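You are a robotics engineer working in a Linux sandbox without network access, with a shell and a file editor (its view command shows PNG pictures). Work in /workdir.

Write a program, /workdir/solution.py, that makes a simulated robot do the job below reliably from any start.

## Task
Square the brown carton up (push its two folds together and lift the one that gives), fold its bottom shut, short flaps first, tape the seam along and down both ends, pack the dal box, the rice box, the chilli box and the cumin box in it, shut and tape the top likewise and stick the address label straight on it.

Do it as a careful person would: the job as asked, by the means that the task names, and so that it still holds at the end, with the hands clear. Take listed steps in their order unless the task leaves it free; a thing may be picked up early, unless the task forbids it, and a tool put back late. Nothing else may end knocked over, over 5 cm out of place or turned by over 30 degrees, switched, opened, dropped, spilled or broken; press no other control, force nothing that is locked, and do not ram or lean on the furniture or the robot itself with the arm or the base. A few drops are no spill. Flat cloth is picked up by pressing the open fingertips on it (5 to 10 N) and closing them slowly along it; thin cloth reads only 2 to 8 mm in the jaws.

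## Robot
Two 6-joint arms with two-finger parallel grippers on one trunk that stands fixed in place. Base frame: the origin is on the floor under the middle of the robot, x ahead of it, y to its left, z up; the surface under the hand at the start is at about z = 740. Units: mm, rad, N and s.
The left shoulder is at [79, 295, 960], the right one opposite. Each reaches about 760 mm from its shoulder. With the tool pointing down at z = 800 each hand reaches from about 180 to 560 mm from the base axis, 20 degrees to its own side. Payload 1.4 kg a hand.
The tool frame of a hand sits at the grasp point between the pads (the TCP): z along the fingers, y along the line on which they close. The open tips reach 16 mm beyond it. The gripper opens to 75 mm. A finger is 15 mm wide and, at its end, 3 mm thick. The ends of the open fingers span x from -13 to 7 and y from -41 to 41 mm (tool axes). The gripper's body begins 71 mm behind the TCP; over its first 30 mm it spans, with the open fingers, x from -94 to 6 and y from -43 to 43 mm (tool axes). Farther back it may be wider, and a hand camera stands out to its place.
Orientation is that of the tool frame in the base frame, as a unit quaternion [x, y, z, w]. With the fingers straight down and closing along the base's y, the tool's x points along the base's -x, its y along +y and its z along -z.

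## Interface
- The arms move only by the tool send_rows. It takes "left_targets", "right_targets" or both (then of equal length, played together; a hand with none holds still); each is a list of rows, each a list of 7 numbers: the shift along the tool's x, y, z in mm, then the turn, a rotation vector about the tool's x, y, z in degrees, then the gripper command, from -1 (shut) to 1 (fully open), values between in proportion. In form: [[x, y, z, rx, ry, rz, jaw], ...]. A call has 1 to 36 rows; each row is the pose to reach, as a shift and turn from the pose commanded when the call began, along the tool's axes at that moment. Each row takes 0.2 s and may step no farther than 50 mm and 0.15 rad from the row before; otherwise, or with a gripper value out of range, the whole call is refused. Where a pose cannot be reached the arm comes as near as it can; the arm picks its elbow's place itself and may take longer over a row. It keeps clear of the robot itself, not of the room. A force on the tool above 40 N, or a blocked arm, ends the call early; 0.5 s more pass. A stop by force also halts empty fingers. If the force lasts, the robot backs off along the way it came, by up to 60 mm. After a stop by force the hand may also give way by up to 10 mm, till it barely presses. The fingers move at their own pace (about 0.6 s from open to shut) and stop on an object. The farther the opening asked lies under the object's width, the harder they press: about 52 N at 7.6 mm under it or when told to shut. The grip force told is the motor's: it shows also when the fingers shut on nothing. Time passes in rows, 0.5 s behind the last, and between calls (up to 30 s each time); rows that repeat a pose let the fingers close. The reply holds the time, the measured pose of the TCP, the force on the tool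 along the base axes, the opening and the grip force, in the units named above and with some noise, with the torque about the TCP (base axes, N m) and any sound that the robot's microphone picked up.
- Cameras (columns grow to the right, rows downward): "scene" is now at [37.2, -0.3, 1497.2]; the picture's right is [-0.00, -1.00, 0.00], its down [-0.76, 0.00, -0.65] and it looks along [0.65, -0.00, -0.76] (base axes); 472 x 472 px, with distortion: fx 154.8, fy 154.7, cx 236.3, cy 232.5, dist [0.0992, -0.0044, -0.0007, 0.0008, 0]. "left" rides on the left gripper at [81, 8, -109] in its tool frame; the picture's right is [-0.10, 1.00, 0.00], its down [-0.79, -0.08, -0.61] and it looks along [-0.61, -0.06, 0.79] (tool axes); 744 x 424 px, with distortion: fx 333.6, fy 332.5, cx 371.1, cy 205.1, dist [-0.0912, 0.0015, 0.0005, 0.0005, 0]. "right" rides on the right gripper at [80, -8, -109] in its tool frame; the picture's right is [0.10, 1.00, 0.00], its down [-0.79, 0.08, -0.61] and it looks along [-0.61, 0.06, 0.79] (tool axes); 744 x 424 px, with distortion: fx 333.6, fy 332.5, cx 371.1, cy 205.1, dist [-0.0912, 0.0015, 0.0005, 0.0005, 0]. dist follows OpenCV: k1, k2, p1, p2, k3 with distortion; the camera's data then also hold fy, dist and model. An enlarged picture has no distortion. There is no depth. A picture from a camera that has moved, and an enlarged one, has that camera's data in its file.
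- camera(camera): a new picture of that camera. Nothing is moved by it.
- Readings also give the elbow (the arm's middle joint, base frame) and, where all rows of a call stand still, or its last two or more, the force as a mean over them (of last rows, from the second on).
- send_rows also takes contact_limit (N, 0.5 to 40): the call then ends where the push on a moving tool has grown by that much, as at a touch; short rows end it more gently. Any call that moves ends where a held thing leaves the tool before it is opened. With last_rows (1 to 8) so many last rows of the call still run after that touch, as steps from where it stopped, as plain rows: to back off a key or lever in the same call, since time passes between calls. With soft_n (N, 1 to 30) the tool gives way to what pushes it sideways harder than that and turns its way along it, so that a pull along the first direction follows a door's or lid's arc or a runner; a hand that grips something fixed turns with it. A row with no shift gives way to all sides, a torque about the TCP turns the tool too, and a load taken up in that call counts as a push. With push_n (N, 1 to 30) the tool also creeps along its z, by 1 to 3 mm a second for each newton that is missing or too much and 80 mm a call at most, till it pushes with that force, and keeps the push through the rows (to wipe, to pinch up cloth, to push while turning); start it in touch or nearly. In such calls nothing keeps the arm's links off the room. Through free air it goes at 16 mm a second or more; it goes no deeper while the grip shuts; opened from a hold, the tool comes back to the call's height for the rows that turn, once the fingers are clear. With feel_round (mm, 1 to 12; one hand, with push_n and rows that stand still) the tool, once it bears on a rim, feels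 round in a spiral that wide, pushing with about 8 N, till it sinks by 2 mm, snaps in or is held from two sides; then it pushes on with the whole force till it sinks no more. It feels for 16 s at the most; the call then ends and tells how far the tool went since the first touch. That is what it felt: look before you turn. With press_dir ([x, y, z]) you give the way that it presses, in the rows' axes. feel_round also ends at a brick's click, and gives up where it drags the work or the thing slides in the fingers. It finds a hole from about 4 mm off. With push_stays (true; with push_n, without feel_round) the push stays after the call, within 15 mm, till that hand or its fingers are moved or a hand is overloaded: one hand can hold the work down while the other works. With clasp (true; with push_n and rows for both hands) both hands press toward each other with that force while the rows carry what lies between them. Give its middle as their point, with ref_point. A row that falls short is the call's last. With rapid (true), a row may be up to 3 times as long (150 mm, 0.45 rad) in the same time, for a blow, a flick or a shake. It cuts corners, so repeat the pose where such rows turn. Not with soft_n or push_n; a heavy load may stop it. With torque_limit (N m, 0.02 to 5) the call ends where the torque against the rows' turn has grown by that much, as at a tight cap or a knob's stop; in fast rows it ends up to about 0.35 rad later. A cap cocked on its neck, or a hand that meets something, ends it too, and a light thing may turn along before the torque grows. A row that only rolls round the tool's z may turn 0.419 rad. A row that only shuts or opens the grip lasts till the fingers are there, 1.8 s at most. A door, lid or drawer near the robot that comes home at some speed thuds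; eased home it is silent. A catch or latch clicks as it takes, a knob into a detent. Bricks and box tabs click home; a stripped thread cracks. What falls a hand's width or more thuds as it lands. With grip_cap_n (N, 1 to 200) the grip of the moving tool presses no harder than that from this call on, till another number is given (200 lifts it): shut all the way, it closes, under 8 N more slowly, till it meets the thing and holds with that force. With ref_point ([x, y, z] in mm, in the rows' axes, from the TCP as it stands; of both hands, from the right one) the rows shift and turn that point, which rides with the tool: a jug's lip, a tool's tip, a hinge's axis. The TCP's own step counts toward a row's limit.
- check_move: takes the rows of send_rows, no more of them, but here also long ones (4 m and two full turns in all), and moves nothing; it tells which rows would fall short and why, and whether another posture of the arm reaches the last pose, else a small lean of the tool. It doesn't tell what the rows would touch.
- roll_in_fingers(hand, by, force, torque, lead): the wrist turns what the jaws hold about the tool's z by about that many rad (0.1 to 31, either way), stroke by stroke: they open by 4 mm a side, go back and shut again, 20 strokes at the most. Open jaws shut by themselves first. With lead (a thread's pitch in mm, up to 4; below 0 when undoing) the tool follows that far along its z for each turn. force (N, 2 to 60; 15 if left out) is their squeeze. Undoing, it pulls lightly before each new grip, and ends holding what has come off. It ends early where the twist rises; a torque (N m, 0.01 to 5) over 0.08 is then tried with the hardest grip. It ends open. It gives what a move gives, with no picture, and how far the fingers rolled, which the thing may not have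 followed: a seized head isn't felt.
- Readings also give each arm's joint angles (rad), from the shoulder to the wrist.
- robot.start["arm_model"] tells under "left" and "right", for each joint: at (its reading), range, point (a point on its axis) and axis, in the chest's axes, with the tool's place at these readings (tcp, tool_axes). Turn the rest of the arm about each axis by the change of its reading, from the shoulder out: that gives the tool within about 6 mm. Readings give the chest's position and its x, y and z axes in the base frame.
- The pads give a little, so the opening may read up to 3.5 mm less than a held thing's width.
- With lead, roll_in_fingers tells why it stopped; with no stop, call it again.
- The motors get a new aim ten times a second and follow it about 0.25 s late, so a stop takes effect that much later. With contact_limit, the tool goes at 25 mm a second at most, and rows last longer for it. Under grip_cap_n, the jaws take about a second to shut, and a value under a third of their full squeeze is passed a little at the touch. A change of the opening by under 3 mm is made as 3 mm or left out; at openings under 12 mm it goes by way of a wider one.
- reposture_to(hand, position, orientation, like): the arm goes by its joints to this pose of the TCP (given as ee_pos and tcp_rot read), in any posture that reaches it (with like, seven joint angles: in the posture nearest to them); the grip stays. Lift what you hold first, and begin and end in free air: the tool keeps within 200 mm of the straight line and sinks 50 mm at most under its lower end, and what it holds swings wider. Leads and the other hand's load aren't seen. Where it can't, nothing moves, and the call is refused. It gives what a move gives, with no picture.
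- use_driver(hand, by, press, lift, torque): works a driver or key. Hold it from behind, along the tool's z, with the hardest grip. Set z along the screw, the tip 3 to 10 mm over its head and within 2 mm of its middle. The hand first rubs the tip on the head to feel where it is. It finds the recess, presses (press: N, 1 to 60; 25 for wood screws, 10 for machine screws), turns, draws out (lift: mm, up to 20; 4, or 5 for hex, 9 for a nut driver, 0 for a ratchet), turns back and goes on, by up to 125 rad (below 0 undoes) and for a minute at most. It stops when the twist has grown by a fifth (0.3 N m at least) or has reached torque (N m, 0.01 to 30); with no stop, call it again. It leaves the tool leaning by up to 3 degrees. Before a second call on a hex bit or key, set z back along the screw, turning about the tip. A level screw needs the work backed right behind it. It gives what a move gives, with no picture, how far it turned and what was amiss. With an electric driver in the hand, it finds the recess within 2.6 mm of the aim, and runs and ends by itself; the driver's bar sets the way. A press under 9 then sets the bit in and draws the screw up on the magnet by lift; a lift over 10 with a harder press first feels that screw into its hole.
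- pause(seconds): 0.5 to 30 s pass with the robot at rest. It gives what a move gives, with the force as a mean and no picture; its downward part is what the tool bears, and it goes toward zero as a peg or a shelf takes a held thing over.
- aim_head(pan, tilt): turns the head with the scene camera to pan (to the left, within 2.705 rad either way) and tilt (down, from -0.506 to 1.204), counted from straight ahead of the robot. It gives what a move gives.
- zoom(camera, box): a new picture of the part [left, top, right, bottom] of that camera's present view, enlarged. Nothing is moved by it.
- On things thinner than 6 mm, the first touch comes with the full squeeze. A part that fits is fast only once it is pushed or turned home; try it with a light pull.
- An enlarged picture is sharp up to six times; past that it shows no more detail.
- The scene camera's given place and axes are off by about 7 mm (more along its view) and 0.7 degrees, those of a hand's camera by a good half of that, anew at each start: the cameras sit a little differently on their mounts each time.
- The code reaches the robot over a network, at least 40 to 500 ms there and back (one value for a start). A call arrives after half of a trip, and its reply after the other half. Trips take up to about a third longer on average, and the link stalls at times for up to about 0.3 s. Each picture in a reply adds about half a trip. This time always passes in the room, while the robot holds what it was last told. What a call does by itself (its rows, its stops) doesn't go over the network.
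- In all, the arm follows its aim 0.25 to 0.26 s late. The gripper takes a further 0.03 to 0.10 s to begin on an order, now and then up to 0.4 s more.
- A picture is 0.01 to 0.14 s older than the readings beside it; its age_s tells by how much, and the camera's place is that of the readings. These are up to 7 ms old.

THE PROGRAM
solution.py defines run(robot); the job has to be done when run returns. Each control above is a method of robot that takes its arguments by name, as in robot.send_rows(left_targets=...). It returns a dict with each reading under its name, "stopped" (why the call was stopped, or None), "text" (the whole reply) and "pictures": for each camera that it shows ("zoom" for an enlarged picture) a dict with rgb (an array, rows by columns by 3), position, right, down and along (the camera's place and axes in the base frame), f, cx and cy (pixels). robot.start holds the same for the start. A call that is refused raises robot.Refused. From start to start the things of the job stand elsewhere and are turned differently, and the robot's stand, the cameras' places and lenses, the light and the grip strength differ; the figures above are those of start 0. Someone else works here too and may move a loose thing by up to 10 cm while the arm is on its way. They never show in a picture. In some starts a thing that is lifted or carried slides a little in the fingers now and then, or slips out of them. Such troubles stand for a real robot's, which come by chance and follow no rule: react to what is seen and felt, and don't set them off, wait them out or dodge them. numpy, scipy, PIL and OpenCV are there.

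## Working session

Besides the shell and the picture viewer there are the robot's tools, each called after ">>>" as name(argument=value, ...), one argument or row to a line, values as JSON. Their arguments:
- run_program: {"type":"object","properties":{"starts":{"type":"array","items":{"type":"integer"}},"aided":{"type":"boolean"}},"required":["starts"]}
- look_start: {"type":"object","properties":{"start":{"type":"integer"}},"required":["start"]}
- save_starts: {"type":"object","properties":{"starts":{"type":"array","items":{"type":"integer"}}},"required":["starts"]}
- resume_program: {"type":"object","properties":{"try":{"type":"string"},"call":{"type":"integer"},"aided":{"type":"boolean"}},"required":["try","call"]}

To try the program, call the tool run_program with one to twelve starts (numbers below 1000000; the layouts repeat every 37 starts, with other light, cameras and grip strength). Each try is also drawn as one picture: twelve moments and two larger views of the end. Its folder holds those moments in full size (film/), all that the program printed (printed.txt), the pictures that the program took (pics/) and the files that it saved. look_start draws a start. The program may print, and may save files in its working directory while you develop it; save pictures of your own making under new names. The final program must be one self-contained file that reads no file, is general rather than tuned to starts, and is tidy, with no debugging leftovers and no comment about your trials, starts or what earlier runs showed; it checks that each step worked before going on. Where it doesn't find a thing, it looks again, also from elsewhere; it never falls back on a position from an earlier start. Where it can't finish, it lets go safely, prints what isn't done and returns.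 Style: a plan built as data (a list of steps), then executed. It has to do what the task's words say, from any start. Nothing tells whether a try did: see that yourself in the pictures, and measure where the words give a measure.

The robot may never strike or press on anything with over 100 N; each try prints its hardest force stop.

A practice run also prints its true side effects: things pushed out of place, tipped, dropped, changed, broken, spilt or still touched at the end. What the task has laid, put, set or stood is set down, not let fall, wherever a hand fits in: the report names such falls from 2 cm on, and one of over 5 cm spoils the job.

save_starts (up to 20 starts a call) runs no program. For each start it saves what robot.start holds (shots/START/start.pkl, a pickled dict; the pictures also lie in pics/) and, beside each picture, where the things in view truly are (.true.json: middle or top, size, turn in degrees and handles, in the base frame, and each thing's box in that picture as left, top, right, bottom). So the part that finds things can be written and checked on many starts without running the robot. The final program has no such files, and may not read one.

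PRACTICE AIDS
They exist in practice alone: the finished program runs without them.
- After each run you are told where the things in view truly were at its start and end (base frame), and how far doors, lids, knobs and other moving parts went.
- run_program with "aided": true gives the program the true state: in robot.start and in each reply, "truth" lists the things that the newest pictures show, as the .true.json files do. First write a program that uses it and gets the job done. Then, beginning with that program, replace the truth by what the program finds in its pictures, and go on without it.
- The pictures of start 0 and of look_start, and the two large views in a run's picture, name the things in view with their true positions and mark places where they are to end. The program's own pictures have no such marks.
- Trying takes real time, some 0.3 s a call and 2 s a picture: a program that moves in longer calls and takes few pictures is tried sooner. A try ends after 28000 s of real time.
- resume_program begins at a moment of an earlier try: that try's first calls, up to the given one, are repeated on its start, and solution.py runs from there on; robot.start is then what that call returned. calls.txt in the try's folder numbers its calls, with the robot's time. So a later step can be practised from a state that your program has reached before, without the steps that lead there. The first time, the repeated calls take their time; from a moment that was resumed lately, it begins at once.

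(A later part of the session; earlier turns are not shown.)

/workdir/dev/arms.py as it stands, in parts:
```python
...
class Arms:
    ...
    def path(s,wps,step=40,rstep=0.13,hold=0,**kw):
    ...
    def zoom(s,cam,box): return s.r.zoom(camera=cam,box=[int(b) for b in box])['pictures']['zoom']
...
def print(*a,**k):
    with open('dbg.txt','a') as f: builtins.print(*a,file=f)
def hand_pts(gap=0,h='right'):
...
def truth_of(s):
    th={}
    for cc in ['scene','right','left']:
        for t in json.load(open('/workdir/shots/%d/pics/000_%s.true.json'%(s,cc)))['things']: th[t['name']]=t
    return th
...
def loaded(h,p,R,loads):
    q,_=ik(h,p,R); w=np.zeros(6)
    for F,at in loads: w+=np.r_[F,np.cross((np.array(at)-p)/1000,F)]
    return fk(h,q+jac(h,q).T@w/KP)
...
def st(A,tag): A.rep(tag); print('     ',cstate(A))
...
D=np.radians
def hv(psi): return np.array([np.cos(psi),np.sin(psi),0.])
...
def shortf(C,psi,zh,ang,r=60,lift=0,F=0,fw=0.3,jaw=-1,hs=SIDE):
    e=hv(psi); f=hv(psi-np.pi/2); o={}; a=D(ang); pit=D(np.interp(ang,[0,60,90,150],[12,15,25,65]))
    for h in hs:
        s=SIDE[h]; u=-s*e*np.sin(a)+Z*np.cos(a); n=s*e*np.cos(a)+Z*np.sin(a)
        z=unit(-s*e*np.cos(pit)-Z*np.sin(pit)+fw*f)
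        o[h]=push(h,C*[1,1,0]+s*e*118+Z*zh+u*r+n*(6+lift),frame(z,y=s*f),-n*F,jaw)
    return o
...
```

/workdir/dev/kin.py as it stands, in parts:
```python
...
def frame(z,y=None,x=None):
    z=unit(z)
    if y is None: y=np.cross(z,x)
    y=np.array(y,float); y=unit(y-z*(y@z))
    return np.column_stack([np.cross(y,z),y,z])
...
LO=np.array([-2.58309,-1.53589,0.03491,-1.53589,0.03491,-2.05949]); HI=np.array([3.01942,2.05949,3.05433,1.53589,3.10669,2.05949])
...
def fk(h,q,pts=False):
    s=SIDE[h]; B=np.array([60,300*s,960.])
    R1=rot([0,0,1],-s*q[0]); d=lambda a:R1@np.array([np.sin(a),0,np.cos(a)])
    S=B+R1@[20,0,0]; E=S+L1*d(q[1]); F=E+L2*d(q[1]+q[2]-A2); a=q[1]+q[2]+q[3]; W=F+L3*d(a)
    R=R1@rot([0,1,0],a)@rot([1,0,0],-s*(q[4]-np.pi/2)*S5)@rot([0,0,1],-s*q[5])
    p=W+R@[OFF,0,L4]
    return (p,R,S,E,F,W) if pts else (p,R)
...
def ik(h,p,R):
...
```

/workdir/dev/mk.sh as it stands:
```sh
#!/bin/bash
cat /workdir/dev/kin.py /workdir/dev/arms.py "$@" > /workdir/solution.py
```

View /workdir/v/a.png

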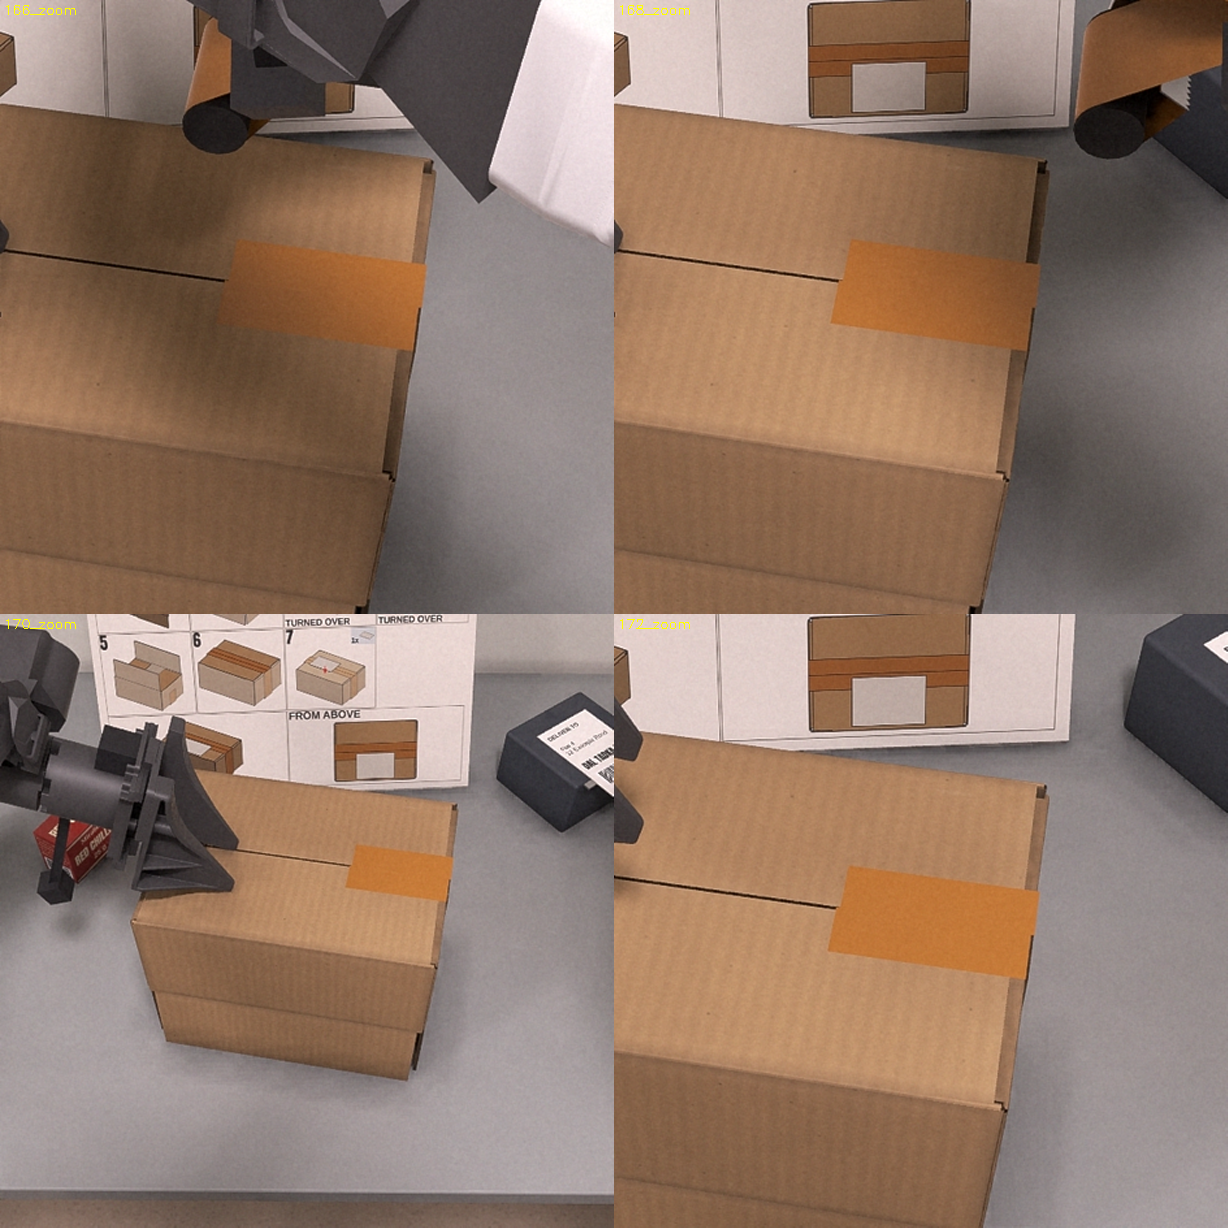

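```bash
cd /workdir; cat dev/sv.py dev/vw.py; python3 - <<'E'
exec(open('dev/kin.py').read()+open('dev/arms.py').read()); import builtins; print=builtins.print
for s in range(37):
    th=truth_of(s); o='%2d'%s
    for n in ('brown carton inside','red tape gun','address label','leaflet','dal box','rice box','chilli box','cumin box'):
        t=th.get(n)
        o+=' |%s '%n[:3]+('%4d %4d %4d'%(*t.get('centre',t.get('top'))[:2],t['yaw']) if t else ' '*14)
    print(o)
E
```

```text
exec(open('/workdir/dev/vw.py').read())
ims=[]
for s in range(37):
    c=load('shots/%d/pics/000_scene'%s)
    im=ortho(c,[0,0,740],[0,-1,0],[-1,0,0],(-750,750),(-1100,-100),s=0.26,grid=0)
    for x in (200,400,600,800,1000): cv2.line(im,(0,int((1100-x)*.26)),(8,int((1100-x)*.26)),(0,0,255),1); cv2.line(im,(192,int((1100-x)*.26)),(198,int((1100-x)*.26)),(0,0,255),1)
    cv2.putText(im,str(s),(5,15),0,0.6,(0,0,255),2); ims.append(im)
ims+=[ims[0]*0]*3
for k in range(2):
    cv2.imwrite('v/%s.png'%'ab'[k],np.vstack([np.hstack(ims[i:i+4]) for i in range(20*k,20*k+20,4)]))
import sys; sys.path.insert(0,'/workdir/dev')
exec(open('/workdir/dev/kin.py').read()); exec(open('/workdir/dev/arms.py').read())
def load(f):
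    f=f[:-4] if f.endswith('.png') else f
    c=json.load(open(f+'.json')); c={k:(np.array(v) if isinstance(v,list) else v) for k,v in c.items()}
    c['rgb']=cv2.imread(f+'.png')[:,:,::-1].copy(); return c
def ortho(c,O,U,V,ur,vr,s=2,grid=20):
    us=np.arange(ur[0],ur[1],1/s); vs=np.arange(vr[0],vr[1],1/s)
    P=np.array(O,float)+us[None,:,None]*np.array(U,float)+vs[:,None,None]*np.array(V,float)
    m=proj(c,P.reshape(-1,3)).reshape(len(vs),len(us),2).astype(np.float32)
    im=cv2.remap(c['rgb'],m[...,0],m[...,1],cv2.INTER_CUBIC)[:,:,::-1].copy()
    if grid:
        o=im.copy()
        for u in range(int(np.ceil(ur[0]/grid))*grid,int(ur[1]),grid):
            x=int((u-ur[0])*s); cv2.line(o,(x,0),(x,im.shape[0]),(255,255,0),1); cv2.putText(im,str(u),(x+1,10),0,0.33,(0,255,255),1)
        for v in range(int(np.ceil(vr[0]/grid))*grid,int(vr[1]),grid):
            y=int((v-vr[0])*s); cv2.line(o,(0,y),(im.shape[1],y),(255,255,0),1); cv2.putText(im,str(v),(0,y-1),0,0.33,(0,255,255),1)
        im=cv2.addWeighted(im,0.8,o,0.2,0)
    return im
def ray(c,u):
    u=np.atleast_2d(np.array(u,float)); k=c.get('dist',np.zeros(5))
    K=np.array([[c['f'],0,c['cx']],[0,c.get('fy',c['f']),c['cy']],[0,0,1]])
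    x=cv2.undistortPoints(u.reshape(-1,1,2),K,k).reshape(-1,2)
    d=np.column_stack([x,np.ones(len(x))])@camR(c).T
    return d/np.linalg.norm(d,axis=1)[:,None]
def onz(c,u,z):
    d=ray(c,u); return c['position']+d*((z-c['position'][2])/d[:,2])[:,None]
 0 |bro  420  -44  -83 |red                |add  777 -377 -111 |lea                |dal  422  170  120 |ric  521  297   52 |chi  383  316   91 |cum  666  181   -6
 1 |bro  468  -34 -109 |red                |add  687 -345  -90 |lea                |dal  343  328  -91 |ric  603  177 -172 |chi  718  269  -42 |cum  384  216  122
 2 |bro  430   87 -106 |red  500 -304    6 |add  793 -231 -127 |lea                |dal  361  283 -167 |ric  462  479  159 |chi  503  288   29 |cum  644  369 -101
 3 |bro  407  -42 -100 |red                |add  615 -417 -117 |lea                |dal  305  189  -86 |ric  339  346  -19 |chi  411  143  146 |cum  564  138  -87
 4 |bro  452  -50 -101 |red                |add  665 -396 -101 |lea                |dal  520  314  164 |ric  281  186 -150 |chi  656  209  -24 |cum  503  174 -120
 5 |bro  418   26  -99 |red                |add  637 -395  -90 |lea                |dal  279  251  -76 |ric  393  304 -169 |chi  511  314   66 |cum  621  180  -53
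 6 |bro  437  -35  -90 |red                |add  687 -395  -90 |lea                |dal  335  308 -173 |ric  403  170  -34 |chi  552  283 -113 |cum  654  306   78
 7 |bro  411   -1  -85 |red  436 -494   12 |add  659 -411  -89 |lea                |dal  325  212  136 |ric  560  304  102 |chi  635   34  -93 |cum  468  210    0
 8 |bro  387  -68 -110 |red                |add  668 -422 -106 |lea                |dal  301  288  130 |ric  463  294  166 |chi  427  196 -178 |cum  611  290   94
 9 |bro  489  -52 -110 |red  481 -462   -1 |add  731 -377  -86 |lea                |dal  346  324  -54 |ric  503  227  103 |chi  574  116 -179 |cum  598  319  107
10 |bro  347 -161  -90 |red                |add  606 -483  -98 |lea                |dal  274  102 -129 |ric  467  220  117 |chi  407   43   74 |cum  557  116   97
11 |bro  337  115  -90 |red  391 -361   10 |add  587 -245  -90 |lea                |dal  279  425  -20 |ric  567  187  -68 |chi  505  316  -74 |cum  583  342   98
12 |bro  335  -36  -85 |red                |add  658 -371  -91 |lea                |dal  372  301   47 |ric  541  344  143 |chi  516  163   87 |cum  664  269  -35
13 |bro  281 -124  -84 |red  383 -585    3 |add  612 -475  -94 |lea                |dal  245  145  -52 |ric  417  166 -124 |chi  527   24 -130 |cum  512  305 -153
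14 |bro  317   19  -65 |red                |add  689 -373  -74 |lea                |dal  290  228 -170 |ric  460  296   19 |chi  627   94  -13 |cum  638  249 -118
15 |bro  422  110  -97 |red  428 -274   14 |add  652 -219  -98 |lea                |dal  427  452  -58 |ric  607  303  112 |chi  427  333  -61 |cum  582  441   34
16 |bro  401  131 -102 |red  477 -354    3 |add  752 -316  -53 |lea                |dal  372  427   86 |ric  542  328  105 |chi  669  252  -30 |cum  648  404  -69
17 |bro  457  147 -117 |red                |add  674 -233  -88 |lea                |dal  352  357  149 |ric  372  510  170 |chi  477  361  113 |cum  631  359  -28
18 |bro  364   59  -87 |red                |add  765 -303  -96 |lea                |dal  427  249 -174 |ric  649  213  -96 |chi  471  382  121 |cum  594  399   55
19 |bro  354  -44  -89 |red                |add  761 -380 -112 |lea                |dal  542  183   64 |ric  439  307  -74 |chi  420  195  172 |cum  598  400  137
20 |bro  385   90 -122 |red                |add  647 -373  -84 |lea                |dal  292  272  -93 |ric  362  409  165 |chi  222  157   97 |cum  649  224  166
21 |bro  336  -66  -73 |red                |add  688 -366  -92 |lea                |dal  441  184   80 |ric  329  320  -81 |chi  588  160  129 |cum  651  277 -158
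22 |bro  322  -21  -60 |red                |add  628 -364 -110 |lea                |dal  431  297  -60 |ric  271  366   -9 |chi  532  103 -115 |cum  583  305  -32
23 |bro  299  -70  -84 |red  439 -510   -6 |add  642 -473  -90 |lea                |dal  634   53  -44 |ric  358  160  -99 |chi  465  150  -63 |cum  657  227  -11
24 |bro  417  160  -80 |red  393 -345    4 |add  637 -240 -106 |lea                |dal  260  369   92 |ric  361  415 -115 |chi  504  368 -142 |cum  663  381  -92
25 |bro  394  -48  -81 |red                |add  759 -388  -89 |lea                |dal  375  174  -19 |ric  448  335   40 |chi  571  164   79 |cum  575  357  -51
26 |bro  308   96  -82 |red  375 -252    8 |add  601 -256  -82 |lea                |dal  282  501 -117 |ric  425  438   58 |chi  336  292 -137 |cum  556  479   89
27 |bro  319   38  -87 |red  392 -369   17 |add  634 -313 -101 |lea                |dal  276  278   88 |ric  368  357  -91 |chi  516  218 -178 |cum  622  404  176
28 |bro  356  -49  -69 |red                |add  757 -367  -93 |lea                |dal  566  255    0 |ric  438  192 -130 |chi  368  325 -134 |cum  729  222  135
29 |bro  303  -91  -78 |red                |add  674 -425 -106 |lea                |dal  283  152   83 |ric  444  226  147 |chi  585  -62   77 |cum  563  324 -123
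30 |bro  206 -174 -132 |red                |add  141 -662 -158 |lea  475 -512 -136 |dal  458  119   -3 |ric  364  -48 -129 |chi  501  -43  127 |cum  569 -193 -109
31 |bro  405  -38  -95 |red  441 -461   10 |add  637 -345  -90 |lea                |dal  346  173   91 |ric  376  374  157 |chi  417  239  -79 |cum  457  138  168
32 |bro  437  -14  -87 |red  536 -418    1 |add  767 -411  -70 |lea                |dal  339  149  -78 |ric  404  367 -136 |chi  483  205   82 |cum  664  206 -175
33 |bro  342   68  -88 |red                |add  587 -345  -90 |lea                |dal  494  254  152 |ric  387  364    5 |chi  367  256  -18 |cum  630  235  179
34 |bro  217 -185 -139 |red                |add  233 -652 -125 |lea  497 -480 -131 |dal  345   53 -144 |ric  469   52 -147 |chi  620   -2 -147 |cum  670 -202 -101
35 |bro  330   56  -90 |red  391 -361   10 |add  587 -245  -90 |lea                |dal  282  452  -47 |ric  350  308  -90 |chi  430  413  104 |cum  258  331  116
36 |bro  416  -67  -84 |red                |add  710 -424  -95 |lea                |dal  386  355  -48 |ric  427  160 -114 |chi  658  104 -149 |cum  540  279   45
```

```bash
cd /workdir; python3 dev/sv.py; python3 - <<'E'
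import cv2,numpy as np
a=cv2.imread('v/a.png'); b=cv2.imread('v/b.png'); print(a.shape)
E
```

```text
(1300, 1564, 3)
```

View /workdir/v/b.png

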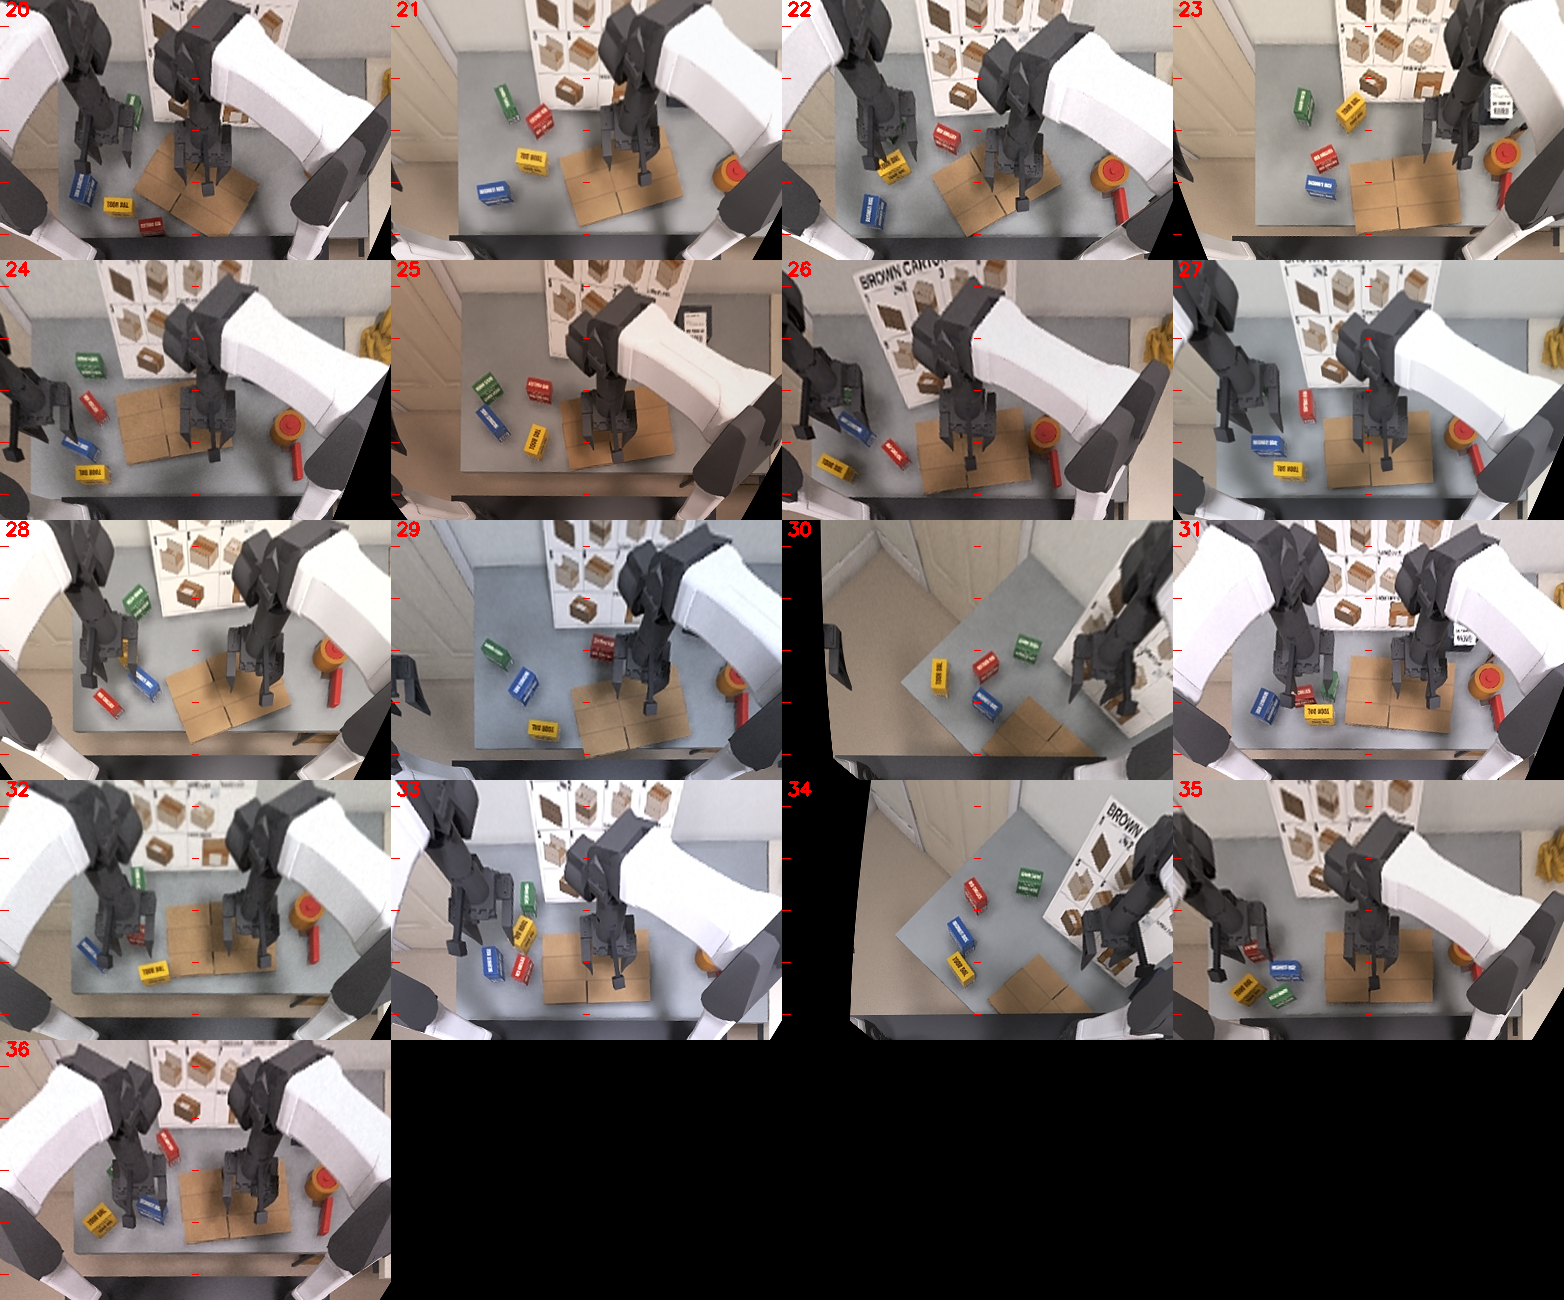

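```bash
cd /workdir; cat runs/036_start16/dbg.txt | cut -c1-220 | grep -v "^ *##"; tail -22 runs/036_start16/calls.txt | tr '\n' ';'; cat runs/037_start16/dbg.txt | cut -c1-220
```

```text
restored 87.8 88.2
sq t=91 l p[470. 133. 901.] e[ 8.7 17.2 -3.4] r[1.  0.5 3.5] F[-1.2  6.9  0.3] g0.0/38 | r p[ 460. -135.  899.] e[ 13.2 -17.4  -5.2] r[-1.9 -0.8 -4.5] F[-1.4 -6.4 -0.7] g71.4/0
      C:([374,10,909],-89,90) i:([461,13,953],-89,None) lw:84.4 rw:84.4 bw:95.6 lbf:0 rbf:-0 fbf:0 ltf:0 rtf:-0 btf:0
down t=94 l p[471. 132. 874.] e[10.  16.8 -0.1] r[ 0.8 -0.2  3.2] F[-0.3  7.8  0. ] g0.0/38 | r p[ 458. -135.  869.] e[ 10.9 -17.5  -5. ] r[-1.8 -0.6 -3.7] F[-0.5 -4.9 -0.4] g71.4/0
      C:([374,10,882],-91,91) i:([461,10,925],-91,None) lw:85.7 rw:85.7 bw:94.3 lbf:0 rbf:-0 fbf:0 ltf:0 rtf:-0 btf:0.2
free t=96 l p[474. 162. 872.] e[-0.4 -0.5  1.6] r[ 0.4 -0.2 -0.2] F[-1.8 -1.6  0.4] g0.0/38 | r p[ 460. -163.  871.] e[-0.3  0.   0.7] r[-0.3 -0.1 -0. ] F[-3.2  1.5  2.5] g71.4/0
      C:([376,11,876],-91,90) i:([462,10,921],-91,None) lw:85.1 rw:85.1 bw:94.9 lbf:0 rbf:-0 fbf:0 ltf:0 rtf:-0 btf:0.4
f60 t=102 l p[474.  94. 978.] e[ 9.   9.5 10.9] r[-0.  -2.3  1.7] F[-2.6  4.4  4. ] g0.0/39 | r p[479. -98. 980.] e[ 13.2 -13.2  12.2] r[-0.3 -3.1 -3.1] F[-1.  -6.5  3.4] g0.0/38
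      C:([388,8,876],-91,90) i:([474,7,921],-91,None) lw:86.5 rw:86.5 bw:93.5 lbf:40.8 rbf:38.7 fbf:-0.1 bbf:0 ltf:0 rtf:-0
back t=105 l p[466. 140. 989.] e[ 0.5  0.4 -2.3] r[0.1 0.2 0.2] F[ 0.2  0.1 -1.4] g0.0/38 | r p[ 465. -139.  989.] e[-0.3  0.7 -2. ] r[-0.2  0.3 -0. ] F[ 0.1 -0.2  0.3] g0.0/37
      C:([380,9,876],-91,90) i:([466,8,921],-91,None) lw:86.7 rw:86.7 bw:93.3 lbf:19 rbf:18 fbf:-0.1 bbf:0 ltf:0 rtf:-0
f90 t=108 l p[478.  74. 963.] e[12.9  1.  22.5] r[-1.5 -4.9  0.2] F[0.  2.1 3.6] g0.0/39 | r p[478. -78. 963.] e[13.1 -4.3 22.4] r[ 1.4 -4.6 -0.9] F[-2.1 -3.6  4.7] g0.0/38
      C:([391,8,876],-90,90) i:([478,8,921],-90,None) lw:87.2 rw:87.2 bw:92.8 lbf:65 rbf:65.7 fbf:-0.9 bbf:-1 ltf:0 rtf:-0
back t=112 l p[466. 129. 989.] e[ 0.6 -0.1 -2.8] r[0.3 0.7 0.3] F[-0.5  0.5 -1.7] g0.0/38 | r p[ 465. -129.  989.] e[-0.5  0.  -2.7] r[-0.3  0.4 -0.1] F[ 0.1 -0.7 -0.8] g0.0/39
      C:([384,10,876],-91,90) i:([471,9,921],-91,None) lw:87.2 rw:87.2 bw:92.8 lbf:33.4 rbf:33.7 fbf:-0.9 bbf:-1 ltf:0 rtf:-0
f120 t=116 l p[477.  69. 938.] e[11.4 -7.2 23. ] r[-2.8 -4.1 -1.1] F[-0.2  1.   3.1] g0.0/39 | r p[480. -67. 942.] e[14.2  8.9 27.1] r[ 3. -5.  1.] F[-0.8  0.9  3.2] g0.0/39
      C:([390,9,876],-90,90) i:([477,9,921],-90,None) lw:87.7 rw:87.7 bw:92.3 lbf:92.4 rbf:92 fbf:-1.2 bbf:-1.3 ltf:0 rtf:-0
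back t=119 l p[465. 100. 978.] e[-0.3  0.8 -3.7] r[ 0.3  0.4 -0. ] F[ 0.3 -0.4 -0.7] g0.0/38 | r p[ 465. -100.  979.] e[-0.  -0.6 -2.2] r[-0.1  0.   0.1] F[ 1.2  0.5 -0.3] g0.0/38
      C:([389,9,876],-90,90) i:([476,9,921],-90,None) lw:87.7 rw:87.7 bw:92.3 lbf:49.3 rbf:49.2 fbf:-1.2 bbf:-1.3 ltf:0 rtf:-0
f150 t=123 l p[476.  77. 914.] e[ 10.8 -15.3  19.4] r[-3.7 -3.9 -1.2] F[ 0.5 -1.8  3. ] g0.0/39 | r p[479. -73. 919.] e[13.2 18.8 24.4] r[ 4.4 -4.5  1.8] F[-0.1  2.4  3.5] g0.0/38
      C:([390,9,876],-90,90) i:([476,9,921],-90,None) lw:87.7 rw:87.7 bw:92.3 lbf:120 rbf:120.8 fbf:-1.2 bbf:-1.3 ltf:0 rtf:-0
back t=126 l p[466.  79. 959.] e[ 1.  -0.6 -0.4] r[ 0.2 -0.1 -0.1] F[ 0.7 -1.6  0.1] g0.0/39 | r p[466. -78. 958.] e[ 0.5  0.9 -0.7] r[-0.2 -0.2  0.1] F[1.5 0.1 0.1] g0.0/38
      C:([390,9,876],-90,90) i:([476,9,921],-90,None) lw:87.7 rw:87.7 bw:92.3 lbf:69.1 rbf:71.5 fbf:-1.2 bbf:-1.3 ltf:0 rtf:-0
43 87.8 s send_rows;44 88.2 s zoom;45 88.8 s camera;46 89.4 s zoom;47 91.4 s send_rows;48 93.7 s send_rows;49 96.4 s send_rows;50 96.8 s zoom;51 98.9 s send_rows;52 101.6 s send_rows;53 102.1 s zoom;54 105.0 s send_rows;55 108.2 s send_rows;56 108.5 s zoom;57 111.9 s send_rows;58 115.5 s send_rows;59 115.9 s zoom;60 119.2 s send_rows;61 122.8 s send_rows;62 123.2 s zoom;63 126.5 s send_rows;64 127.0 s zoom;restored 126.5 127.0
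f160 t=132 l p[461. 100. 892.] e[  6.7 -30.3  16.6] r[-5.4 -2.6 -3.1] F[ 0.3 -6.   4.5] g0.0/38 | r p[460. -88. 893.] e[ 6.2 32.7 17.5] r[ 5.9 -2.4  3.2] F[-0.3  6.   3.3] g0.0/38
      C:([391,9,876],-90,90) i:([478,9,921],-90,None) lw:87.8 rw:87.8 bw:92.2 lbf:152.1 rbf:153 fbf:-1.2 ltf:0 rtf:-0 ftf:-0.8
back t=136 l p[460. 104. 976.] e[-1.8 -0.3 -3.6] r[0.3 0.8 0.3] F[-0.5 -0.3 -1.1] g0.0/38 | r p[462. -94. 978.] e[ 0.2  1.  -1.8] r[ 0.1  0.1 -0.1] F[ 0.4  0.1 -0.7] g0.0/38
      C:([391,9,876],-90,90) i:([477,9,921],-90,None) lw:87.7 rw:87.7 bw:92.3 lbf:82.9 rbf:83.5 fbf:-1.2 bbf:-1.3 ltf:0 rtf:-0
  !! unreachable right 1 3 [579. -12. 994.] [0.22 1.42 0.24 0.38 0.11 1.1 ] -0.0
ready t=144 l p[369.  22. 995.] e[0.7 1.2 0.5] r[-0.  -0.2  0.1] F[-0.6 -0.2  0.3] g0.0/39 | r p[580. -14. 996.] e[ 0.8 -1.9  1.9] r[ 0.1 -0.5 -0.3] F[-3.9 -1.3  0.6] g0.0/37
      C:([391,9,876],-90,90) i:([477,9,921],-90,None) lw:87.7 rw:87.7 bw:92.3 lbf:82.9 rbf:83.5 fbf:-1.2 bbf:-1.3 ftf:-0.6 btf:2
l20 t=148 l p[400.  21. 995.] e[-17.2 -10.5   5.6] r[-1.  -0.8 -5. ] F[-3.3 -0.1 -1.1] g0.0/39 | r p[ 550.  -12. 1003.] e[16.3 -5.2 11.9] r[-0.4 -4.5 -3.6] F[-1.8  0.3  1.9] g0.0/38
      C:([390,7,876],-90,90) i:([477,6,921],-90,None) lw:89 rw:89 bw:91 lbf:82.9 rbf:83.5 fbf:11.3 bbf:13.5 ftf:-0.1 btf:1.2
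l45 t=151 l p[413.  15. 992.] e[-22.6 -15.5  25.1] r[-3.4 -2.5 -7.8] F[-9.9  3.9  6.7] g0.0/39 | r p[ 540.  -17. 1004.] e[32.5 -9.1 34.6] r[  1.2 -10.1  -5. ] F[9.4 0.6 6.8] g0.0/38
      C:([390,3,876],-92,90) lw:89.8 rw:89.8 bw:90.1 lbf:83.3 rbf:83.9 fbf:21.5 bbf:23.4 ltf:0 ftf:1.7 btf:0.8
l70 t=154 l p[437.  12. 980.] e[ -9.3 -16.9  39.6] r[-4.5 -6.6 -6.6] F[-1.7 -1.4  6.9] g0.0/39 | r p[514. -18. 978.] e[25.  -6.6 37.9] r[ 1.8 -8.9 -3.1] F[ 1.9 -1.8  4.3] g0.0/39
      C:([404,4,876],-95,90) lw:90.1 rw:90.1 bw:89.9 lbf:87.9 rbf:87.7 fbf:35.2 bbf:57.5 rtf:-0 ftf:-3.2 btf:5.7
l90 t=156 l p[445.  10. 964.] e[ -3.1 -15.5  45.7] r[-4.7 -8.9 -5.6] F[-3.4 -0.5  7.9] g0.0/38 | r p[505. -15. 951.] e[20.9  1.1 35. ] r[ 2.4 -8.8 -0.6] F[5.5 0.3 2.7] g0.0/38
      C:([395,5,876],-97,90) lw:91.4 rw:91.4 bw:88.6 lbf:89.5 rbf:89 fbf:58.2 bbf:81.6 rtf:-0 ftf:0.7 btf:1.7
```

```bash
cd /workdir; cat > dev/e18.py <<'E'
def run(robot):
    A=Arms(robot); BOX=A.mem['BOX']; C,psi=np.array([466,9,0.]),D(90); A.zoom('scene',BOX)
    def fold(top,wait):
        A.path([shortf(C,psi,931,a) for a in range(50,top+1,10)],step=25,hold=1)
        if wait: A.last=robot.pause(seconds=wait)
        st(A,'in%d'%wait)
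        A.path([shortf(C,psi,931,a) for a in range(top,39,-10)],step=25,hold=3); st(A,'back')
    fold(140,0); fold(140,0); fold(140,15); 
    A.last=robot.pause(seconds=10); st(A,'later'); fold(140,25)
E
dev/mk.sh dev/e18.py; python3 dev/dry.py 036_start16 60
```

```text
dry ok 24 s
```

>>> resume_program(
  try="036_start16",
  call=60,
  aided=true,
)

```text
start 16: the program ran to its end; ended at 200 s after 12 calls; force stops 0; side effects: none; picture: runs/043_start16/film.png
truly, at the start (base frame, mm): dal box middle [372.0, 427.0, 773.0], turned 86.0 degrees; brown carton inside top [401.0, 131.0, 828.0], turned -102.0 degrees; rice box middle [542.0, 328.0, 773.0], turned 105.0 degrees; chilli box middle [669.0, 252.0, 770.0], turned -30.0 degrees; cumin box middle [648.0, 404.0, 770.0], turned -69.0 degrees; address label middle [752.0, -316.0, 815.0], turned -53.0 degrees; brown carton back bottom flap middle [319.0, -26.0, 752.0], turned to 0.0 degrees (shut 90.0, open 0.0); brown carton back wall middle [411.0, -45.0, 752.0], turned to 178.0 degrees (shut 90.0, open 0.0); brown carton left bottom flap middle [364.0, 174.0, 749.0], turned to 0.0 degrees (shut 90.0, open 0.0); brown carton front bottom flap middle [353.0, 141.0, 742.0], turned to 0.0 degrees (shut 90.0, open 0.0); brown carton left wall middle [452.0, 156.0, 749.0], turned to 2.0 degrees (shut 90.0, open 0.0); brown carton back top flap middle [503.0, -63.0, 752.0], turned to 0.0 degrees (shut 90.0, open 0.0); brown carton left top flap middle [540.0, 138.0, 749.0], turned to 0.0 degrees (shut 90.0, open 0.0); brown carton front top flap middle [537.0, 103.0, 742.0], turned to 0.0 degrees (shut 90.0, open 0.0); red tape gun middle [477.0, -354.0, 769.0], turned 3.0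 degrees
truly, at the end (base frame, mm): brown carton middle [390.0, 14.0, 876.0], turned -90.0 degrees; dal box middle [374.0, 440.0, 773.0], turned 89.0 degrees; brown carton inside top [476.0, 13.0, 921.0], turned -90.0 degrees; rice box middle [474.0, 516.0, 773.0], turned 95.0 degrees; chilli box middle [669.0, 252.0, 770.0], turned -30.0 degrees; address label middle [752.0, -316.0, 815.0], turned -53.0 degrees; brown carton right bottom flap middle [477.0, -71.0, 937.0], turned to 71.6 degrees (shut 90.0, open 0.0); brown carton left bottom flap middle [475.0, 91.0, 938.0], turned to 70.2 degrees (shut 90.0, open 0.0); brown carton right wall middle [476.0, -112.0, 876.0], turned to 87.7 degrees (shut 90.0, open 0.0); brown carton left wall middle [477.0, 132.0, 876.0], turned to 87.7 degrees (shut 90.0, open 0.0); brown carton front bottom flap middle [389.0, 14.0, 970.0], turned to -1.3 degrees (shut 90.0, open 0.0); brown carton back bottom flap middle [564.0, 6.0, 970.0], turned to -1.5 degrees (shut 90.0, open 0.0); brown carton back wall middle [563.0, 6.0, 876.0], turned to 92.3 degrees (shut 90.0, open 0.0); brown carton right top flap middle [475.0, -112.0, 787.0], turned to -0.0 degrees (shut 90.0, open 0.0); brown carton left top flap middle [477.0, 132.0, 787.0], turned to 0.0 degrees (shut 90.0, open 0.0); brown carton front top flap middle [390.0, 14.0, 783.0], turned to -0.0 degrees (shut 90.0, open 0.0)
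truly, parts that move: brown carton back bottom flap turns from 90 (shut) to 0 (open) degrees: 0 at the start, -1.5 to 0 on the way, -1.5 at the end; brown carton back wall turns from 90 (shut) to 0 (open) degrees: 178 at the start, 92.3 to 178 on the way, 92.3 at the end; brown carton left bottom flap turns from 90 (shut) to 0 (open) degrees: 0 at the start, 0 to 116.5 on the way, 70.2 at the end; brown carton front bottom flap turns from 90 (shut) to 0 (open) degrees: 0 at the start, -1.3 to 0 on the way, -1.3 at the end; brown carton left wall turns from 90 (shut) to 0 (open) degrees: 2 at the start, 2 to 87.7 on the way, 87.7 at the end; brown carton back top flap turns from 90 (shut) to 0 (open) degrees: 0 at the start, 0 to 4.9 on the way, 4.9 at the end; brown carton left top flap turns from 90 (shut) to 0 (open) degrees: 0 at the start, 0 to 0 on the way, 0 at the end; brown carton front top flap turns from 90 (shut) to 0 (open) degrees: 0 at the start, -0.4 to 2.2 on the way, -0 at the end
```

```bash
cd /workdir; cut -c1-200 runs/043_start16/dbg.txt
```

```text
restored 119.2 119.2
in0 t=123 l p[473.  80. 922.] e[ 11.8 -14.   21.6] r[-3.4 -4.1 -1.3] F[-0.9 -0.9  4.8] g0.0/38 | r p[474. -62. 924.] e[12.2 14.4 23.3] r[ 3.7 -4.3  1.4] F[-2.8 -0.8  2.3] g0.0/38
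      C:([390,14,876],-90,90) i:([476,13,921],-90,None) lw:87.7 rw:87.7 bw:92.3 lbf:110.9 rbf:112.2 fbf:-1.3 bbf:-1.5 ltf:0 rtf:-0
back t=127 l p[461. 108. 979.] e[-0.  -0.8 -3. ] r[-0.   0.4  0.2] F[-0.2 -0.5  0.1] g0.0/38 | r p[461. -90. 979.] e[-0.4  0.8 -2.3] r[-0.2  0.5  0. ] F[0.9 0.2 0.1] g0.0/38
      C:([390,14,876],-90,90) i:([476,13,921],-90,None) lw:87.7 rw:87.7 bw:92.3 lbf:58.8 rbf:59.2 fbf:-1.3 bbf:-1.5 ltf:0 rtf:-0
in0 t=130 l p[472.  82. 921.] e[ 10.1 -12.7  20.5] r[-3.5 -3.6 -1.4] F[-1.2 -0.9  2.2] g0.0/39 | r p[472. -62. 922.] e[10.7 14.2 21.3] r[ 3.4 -4.   1.3] F[0.1 2.3 3.1] g0.0/38
      C:([390,14,876],-90,90) i:([476,13,921],-90,None) lw:87.7 rw:87.7 bw:92.3 lbf:112.6 rbf:114.6 fbf:-1.3 bbf:-1.5 ltf:0 rtf:-0
back t=134 l p[460. 109. 977.] e[-1.2  0.1 -4.6] r[0.4 0.6 0.1] F[ 0.1 -0.2 -0.5] g0.0/39 | r p[460. -90. 977.] e[-1.6  0.8 -4.2] r[-0.4  0.7  0.1] F[-0.3  0.1 -0.5] g0.0/39
      C:([390,14,876],-90,90) i:([476,13,921],-90,None) lw:87.7 rw:87.7 bw:92.3 lbf:62.9 rbf:63.8 fbf:-1.3 bbf:-1.5 ltf:0 rtf:-0
in15 t=153 l p[471.  82. 919.] e[  9.5 -12.8  18.3] r[-3.4 -3.4 -1.2] F[-1.1 -1.2  2.1] g0.0/39 | r p[471. -63. 920.] e[10.  13.5 20. ] r[ 3.3 -3.7  1.5] F[-0.5  1.1  2.4] g0.0/39
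      C:([390,14,876],-90,90) i:([476,13,921],-90,None) lw:87.7 rw:87.7 bw:92.3 lbf:114.4 rbf:116.1 fbf:-1.3 bbf:-1.5 ltf:0 rtf:-0
back t=156 l p[461. 108. 978.] e[-0.6 -0.8 -3.2] r[0.  0.2 0.1] F[ 1.   0.3 -1.3] g0.0/39 | r p[462. -90. 979.] e[ 0.3  0.9 -2.6] r[-0.2 -0.   0. ] F[ 1.  -0.4 -1. ] g0.0/39
      C:([390,14,876],-90,90) i:([476,13,921],-90,None) lw:87.7 rw:87.7 bw:92.3 lbf:68.8 rbf:69.9 fbf:-1.3 bbf:-1.5 ltf:0 rtf:-0
later t=167 l p[461. 108. 979.] e[-0.6 -0.7 -3. ] r[0.1 0.1 0.2] F[ 1.2 -0.7  0. ] g0.0/38 | r p[462. -90. 979.] e[ 0.2  0.8 -2.6] r[-0.1 -0.   0.1] F[ 0.3 -0.7 -0.7] g0.0/39
      C:([390,14,876],-90,90) i:([476,13,921],-90,None) lw:87.7 rw:87.7 bw:92.3 lbf:68.8 rbf:69.9 fbf:-1.3 bbf:-1.5 ltf:0 rtf:-0
in25 t=196 l p[469.  83. 917.] e[  7.9 -11.6  16.7] r[-3.2 -2.9 -1.4] F[-0.4 -1.   2. ] g0.0/39 | r p[471. -64. 918.] e[ 9.2 12.7 17.4] r[ 3.  -3.3  1.6] F[0.6 1.2 3.2] g0.0/38
      C:([390,14,876],-90,90) i:([476,13,921],-90,None) lw:87.7 rw:87.7 bw:92.3 lbf:116.5 rbf:118.8 fbf:-1.3 bbf:-1.5 ltf:0 rtf:-0
back t=200 l p[460. 107. 978.] e[-1.1 -1.6 -3.1] r[0.1 0.4 0. ] F[ 0.7 -0.3 -0.5] g0.0/39 | r p[462. -90. 979.] e[ 0.5  0.2 -2.4] r[-0.2  0.3  0. ] F[ 0.1  0.4 -0.8] g0.0/38
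      C:([390,14,876],-90,90) i:([476,13,921],-90,None) lw:87.7 rw:87.7 bw:92.3 lbf:70.2 rbf:71.6 fbf:-1.3 bbf:-1.5 ltf:0 rtf:-0
```

```bash
cd /workdir
cat > dev/clear.py <<'E'
exec(open('/workdir/dev/kin.py').read()+open('/workdir/dev/arms.py').read()); import builtins; print=builtins.print
def arm_spheres(h,p,R,gap=0):
    q,m=ik(h,p,R); _,_,S,E,F,W=fk(h,q,True); o=[]
    for a,b,r in ((S,E,50),(E,F,47),(F,W,45)):
        o+=[[*(a+(b-a)*t),r] for t in np.linspace(0,1,8)]
    o+=[[*(p+R@x),3] for x in hand_pts(gap,h)]
    return np.array(o),m
def gpose(d,al,roller,beta=30,ug=-62):
    a=D(al); b=D(beta); u=-np.sin(a)*d-np.cos(a)*Z; v=np.cos(a)*d-np.sin(a)*Z; w=np.cross(v,u)
    return np.array(roller,float)+(ug-141)*u-33*v-6*w,frame(-w*np.cos(b)-u*np.sin(b),x=u),(u,v,w)
def gun_spheres(roller,ax):
    u,v,w=ax; P=lambda a,b,c=0:roller+(a-141)*u+(b-50)*v+c*w
    o=[[*P(a,17),20] for a in range(-140,-20,15)]+[[*P(34+45*np.cos(t),-7.5+45*np.sin(t),c),12] for t in np.arange(0,6.28,.4) for c in (-18,18)]+[[*P(141,50,c),13] for c in (-18,0,18)]
    return np.array(o)
def sep(a,b): return (np.linalg.norm(a[:,None,:3]-b[None,:,:3],axis=2)-a[:,None,3]-b[None,:,3]).min()
E
python3 - <<'E'
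exec(open('dev/clear.py').read())
for top in (929,845):
  for xc,yc,ps in ((445,-40,90),(445,0,90),(445,20,95),(420,-40,90)):
    C=np.array([xc,yc,0.]); e=hv(D(ps)); o=[]
    for beta in (20,30):
      o=[]
      for s,z,al in ((-165,-45,0),(-110,-45,-10),(-110,30,0),(-50,12,5),(30,12,45),(110,12,72),(150,12,75),(134,-50,72),(165,-50,72),(134,-50,50)):
        p,R,ax=gpose(e,al,C+e*s+Z*(top+z),beta); pc,Rc=loaded('right',p,R,[(Z*3.8,p+ax[0]*65)]); q,m=ik('right',pc,Rc); k=np.argmin(np.minimum(q-LO,HI-q))
        o.append('%.2f/%d'%(m,k+1))
      print(top,xc,yc,ps,'b',beta,*o)
E
```

```text
929 445 -40 90 b 20 0.08/4 -0.00/4 0.43/4 0.27/4 0.44/4 0.23/6 0.00/3 0.05/3 0.00/3 0.41/4
929 445 -40 90 b 30 -0.38/4 -0.46/4 0.03/4 -0.11/4 0.22/4 0.47/6 0.09/3 0.28/6 0.00/3 0.35/4
929 445 0 90 b 20 0.04/4 -0.05/4 0.37/4 0.23/4 0.51/4 0.00/3 0.00/3 0.00/3 0.00/3 0.05/3
929 445 0 90 b 30 -0.40/4 -0.49/4 -0.03/4 -0.14/4 0.29/4 0.11/6 0.00/3 0.00/3 0.00/3 0.23/4
929 445 20 95 b 20 0.05/4 -0.02/4 0.39/4 0.27/4 0.53/4 0.00/3 0.00/3 0.00/3 0.00/3 0.09/3
929 445 20 95 b 30 -0.36/4 -0.43/4 0.00/4 -0.09/4 0.31/4 0.14/6 0.00/3 0.00/3 0.00/3 0.26/4
929 420 -40 90 b 20 0.11/4 0.01/4 0.46/4 0.25/4 0.40/4 0.32/6 0.00/3 0.13/6 0.00/3 0.50/4
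929 420 -40 90 b 30 -0.39/4 -0.50/4 0.03/4 -0.15/4 0.18/4 0.57/6 0.17/6 0.37/6 0.08/3 0.30/4
845 445 -40 90 b 20 -0.53/4 -0.58/4 -0.03/4 -0.15/4 0.17/4 0.26/6 0.00/3 0.00/3 0.00/3 0.40/4
845 445 -40 90 b 30 -0.93/4 -0.97/4 -0.46/4 -0.53/4 -0.04/4 0.48/4 0.09/3 0.18/4 0.00/3 0.19/4
845 445 0 90 b 20 -0.51/4 -0.57/4 -0.06/4 -0.15/4 0.26/4 0.00/3 0.00/3 0.00/3 0.00/3 0.05/3
845 445 0 90 b 30 -0.90/4 -0.94/4 -0.47/4 -0.51/4 0.05/4 0.12/6 0.00/3 0.00/3 0.00/3 0.18/4
845 445 20 95 b 20 -0.45/4 -0.50/4 -0.03/4 -0.11/4 0.28/4 0.00/3 0.00/3 0.00/3 0.00/3 0.09/3
845 445 20 95 b 30 -0.81/4 -0.85/4 -0.42/4 -0.45/4 0.07/4 0.15/6 0.00/3 0.00/3 0.00/3 0.21/4
845 420 -40 90 b 20 -0.60/4 -0.67/4 -0.03/4 -0.19/4 0.13/4 0.35/6 0.00/3 0.06/2 0.00/3 0.34/4
845 420 -40 90 b 30 -1.04/4 -1.08/4 -0.51/4 -0.59/4 -0.09/4 0.47/4 0.17/6 0.27/4 0.00/3 0.13/4
```

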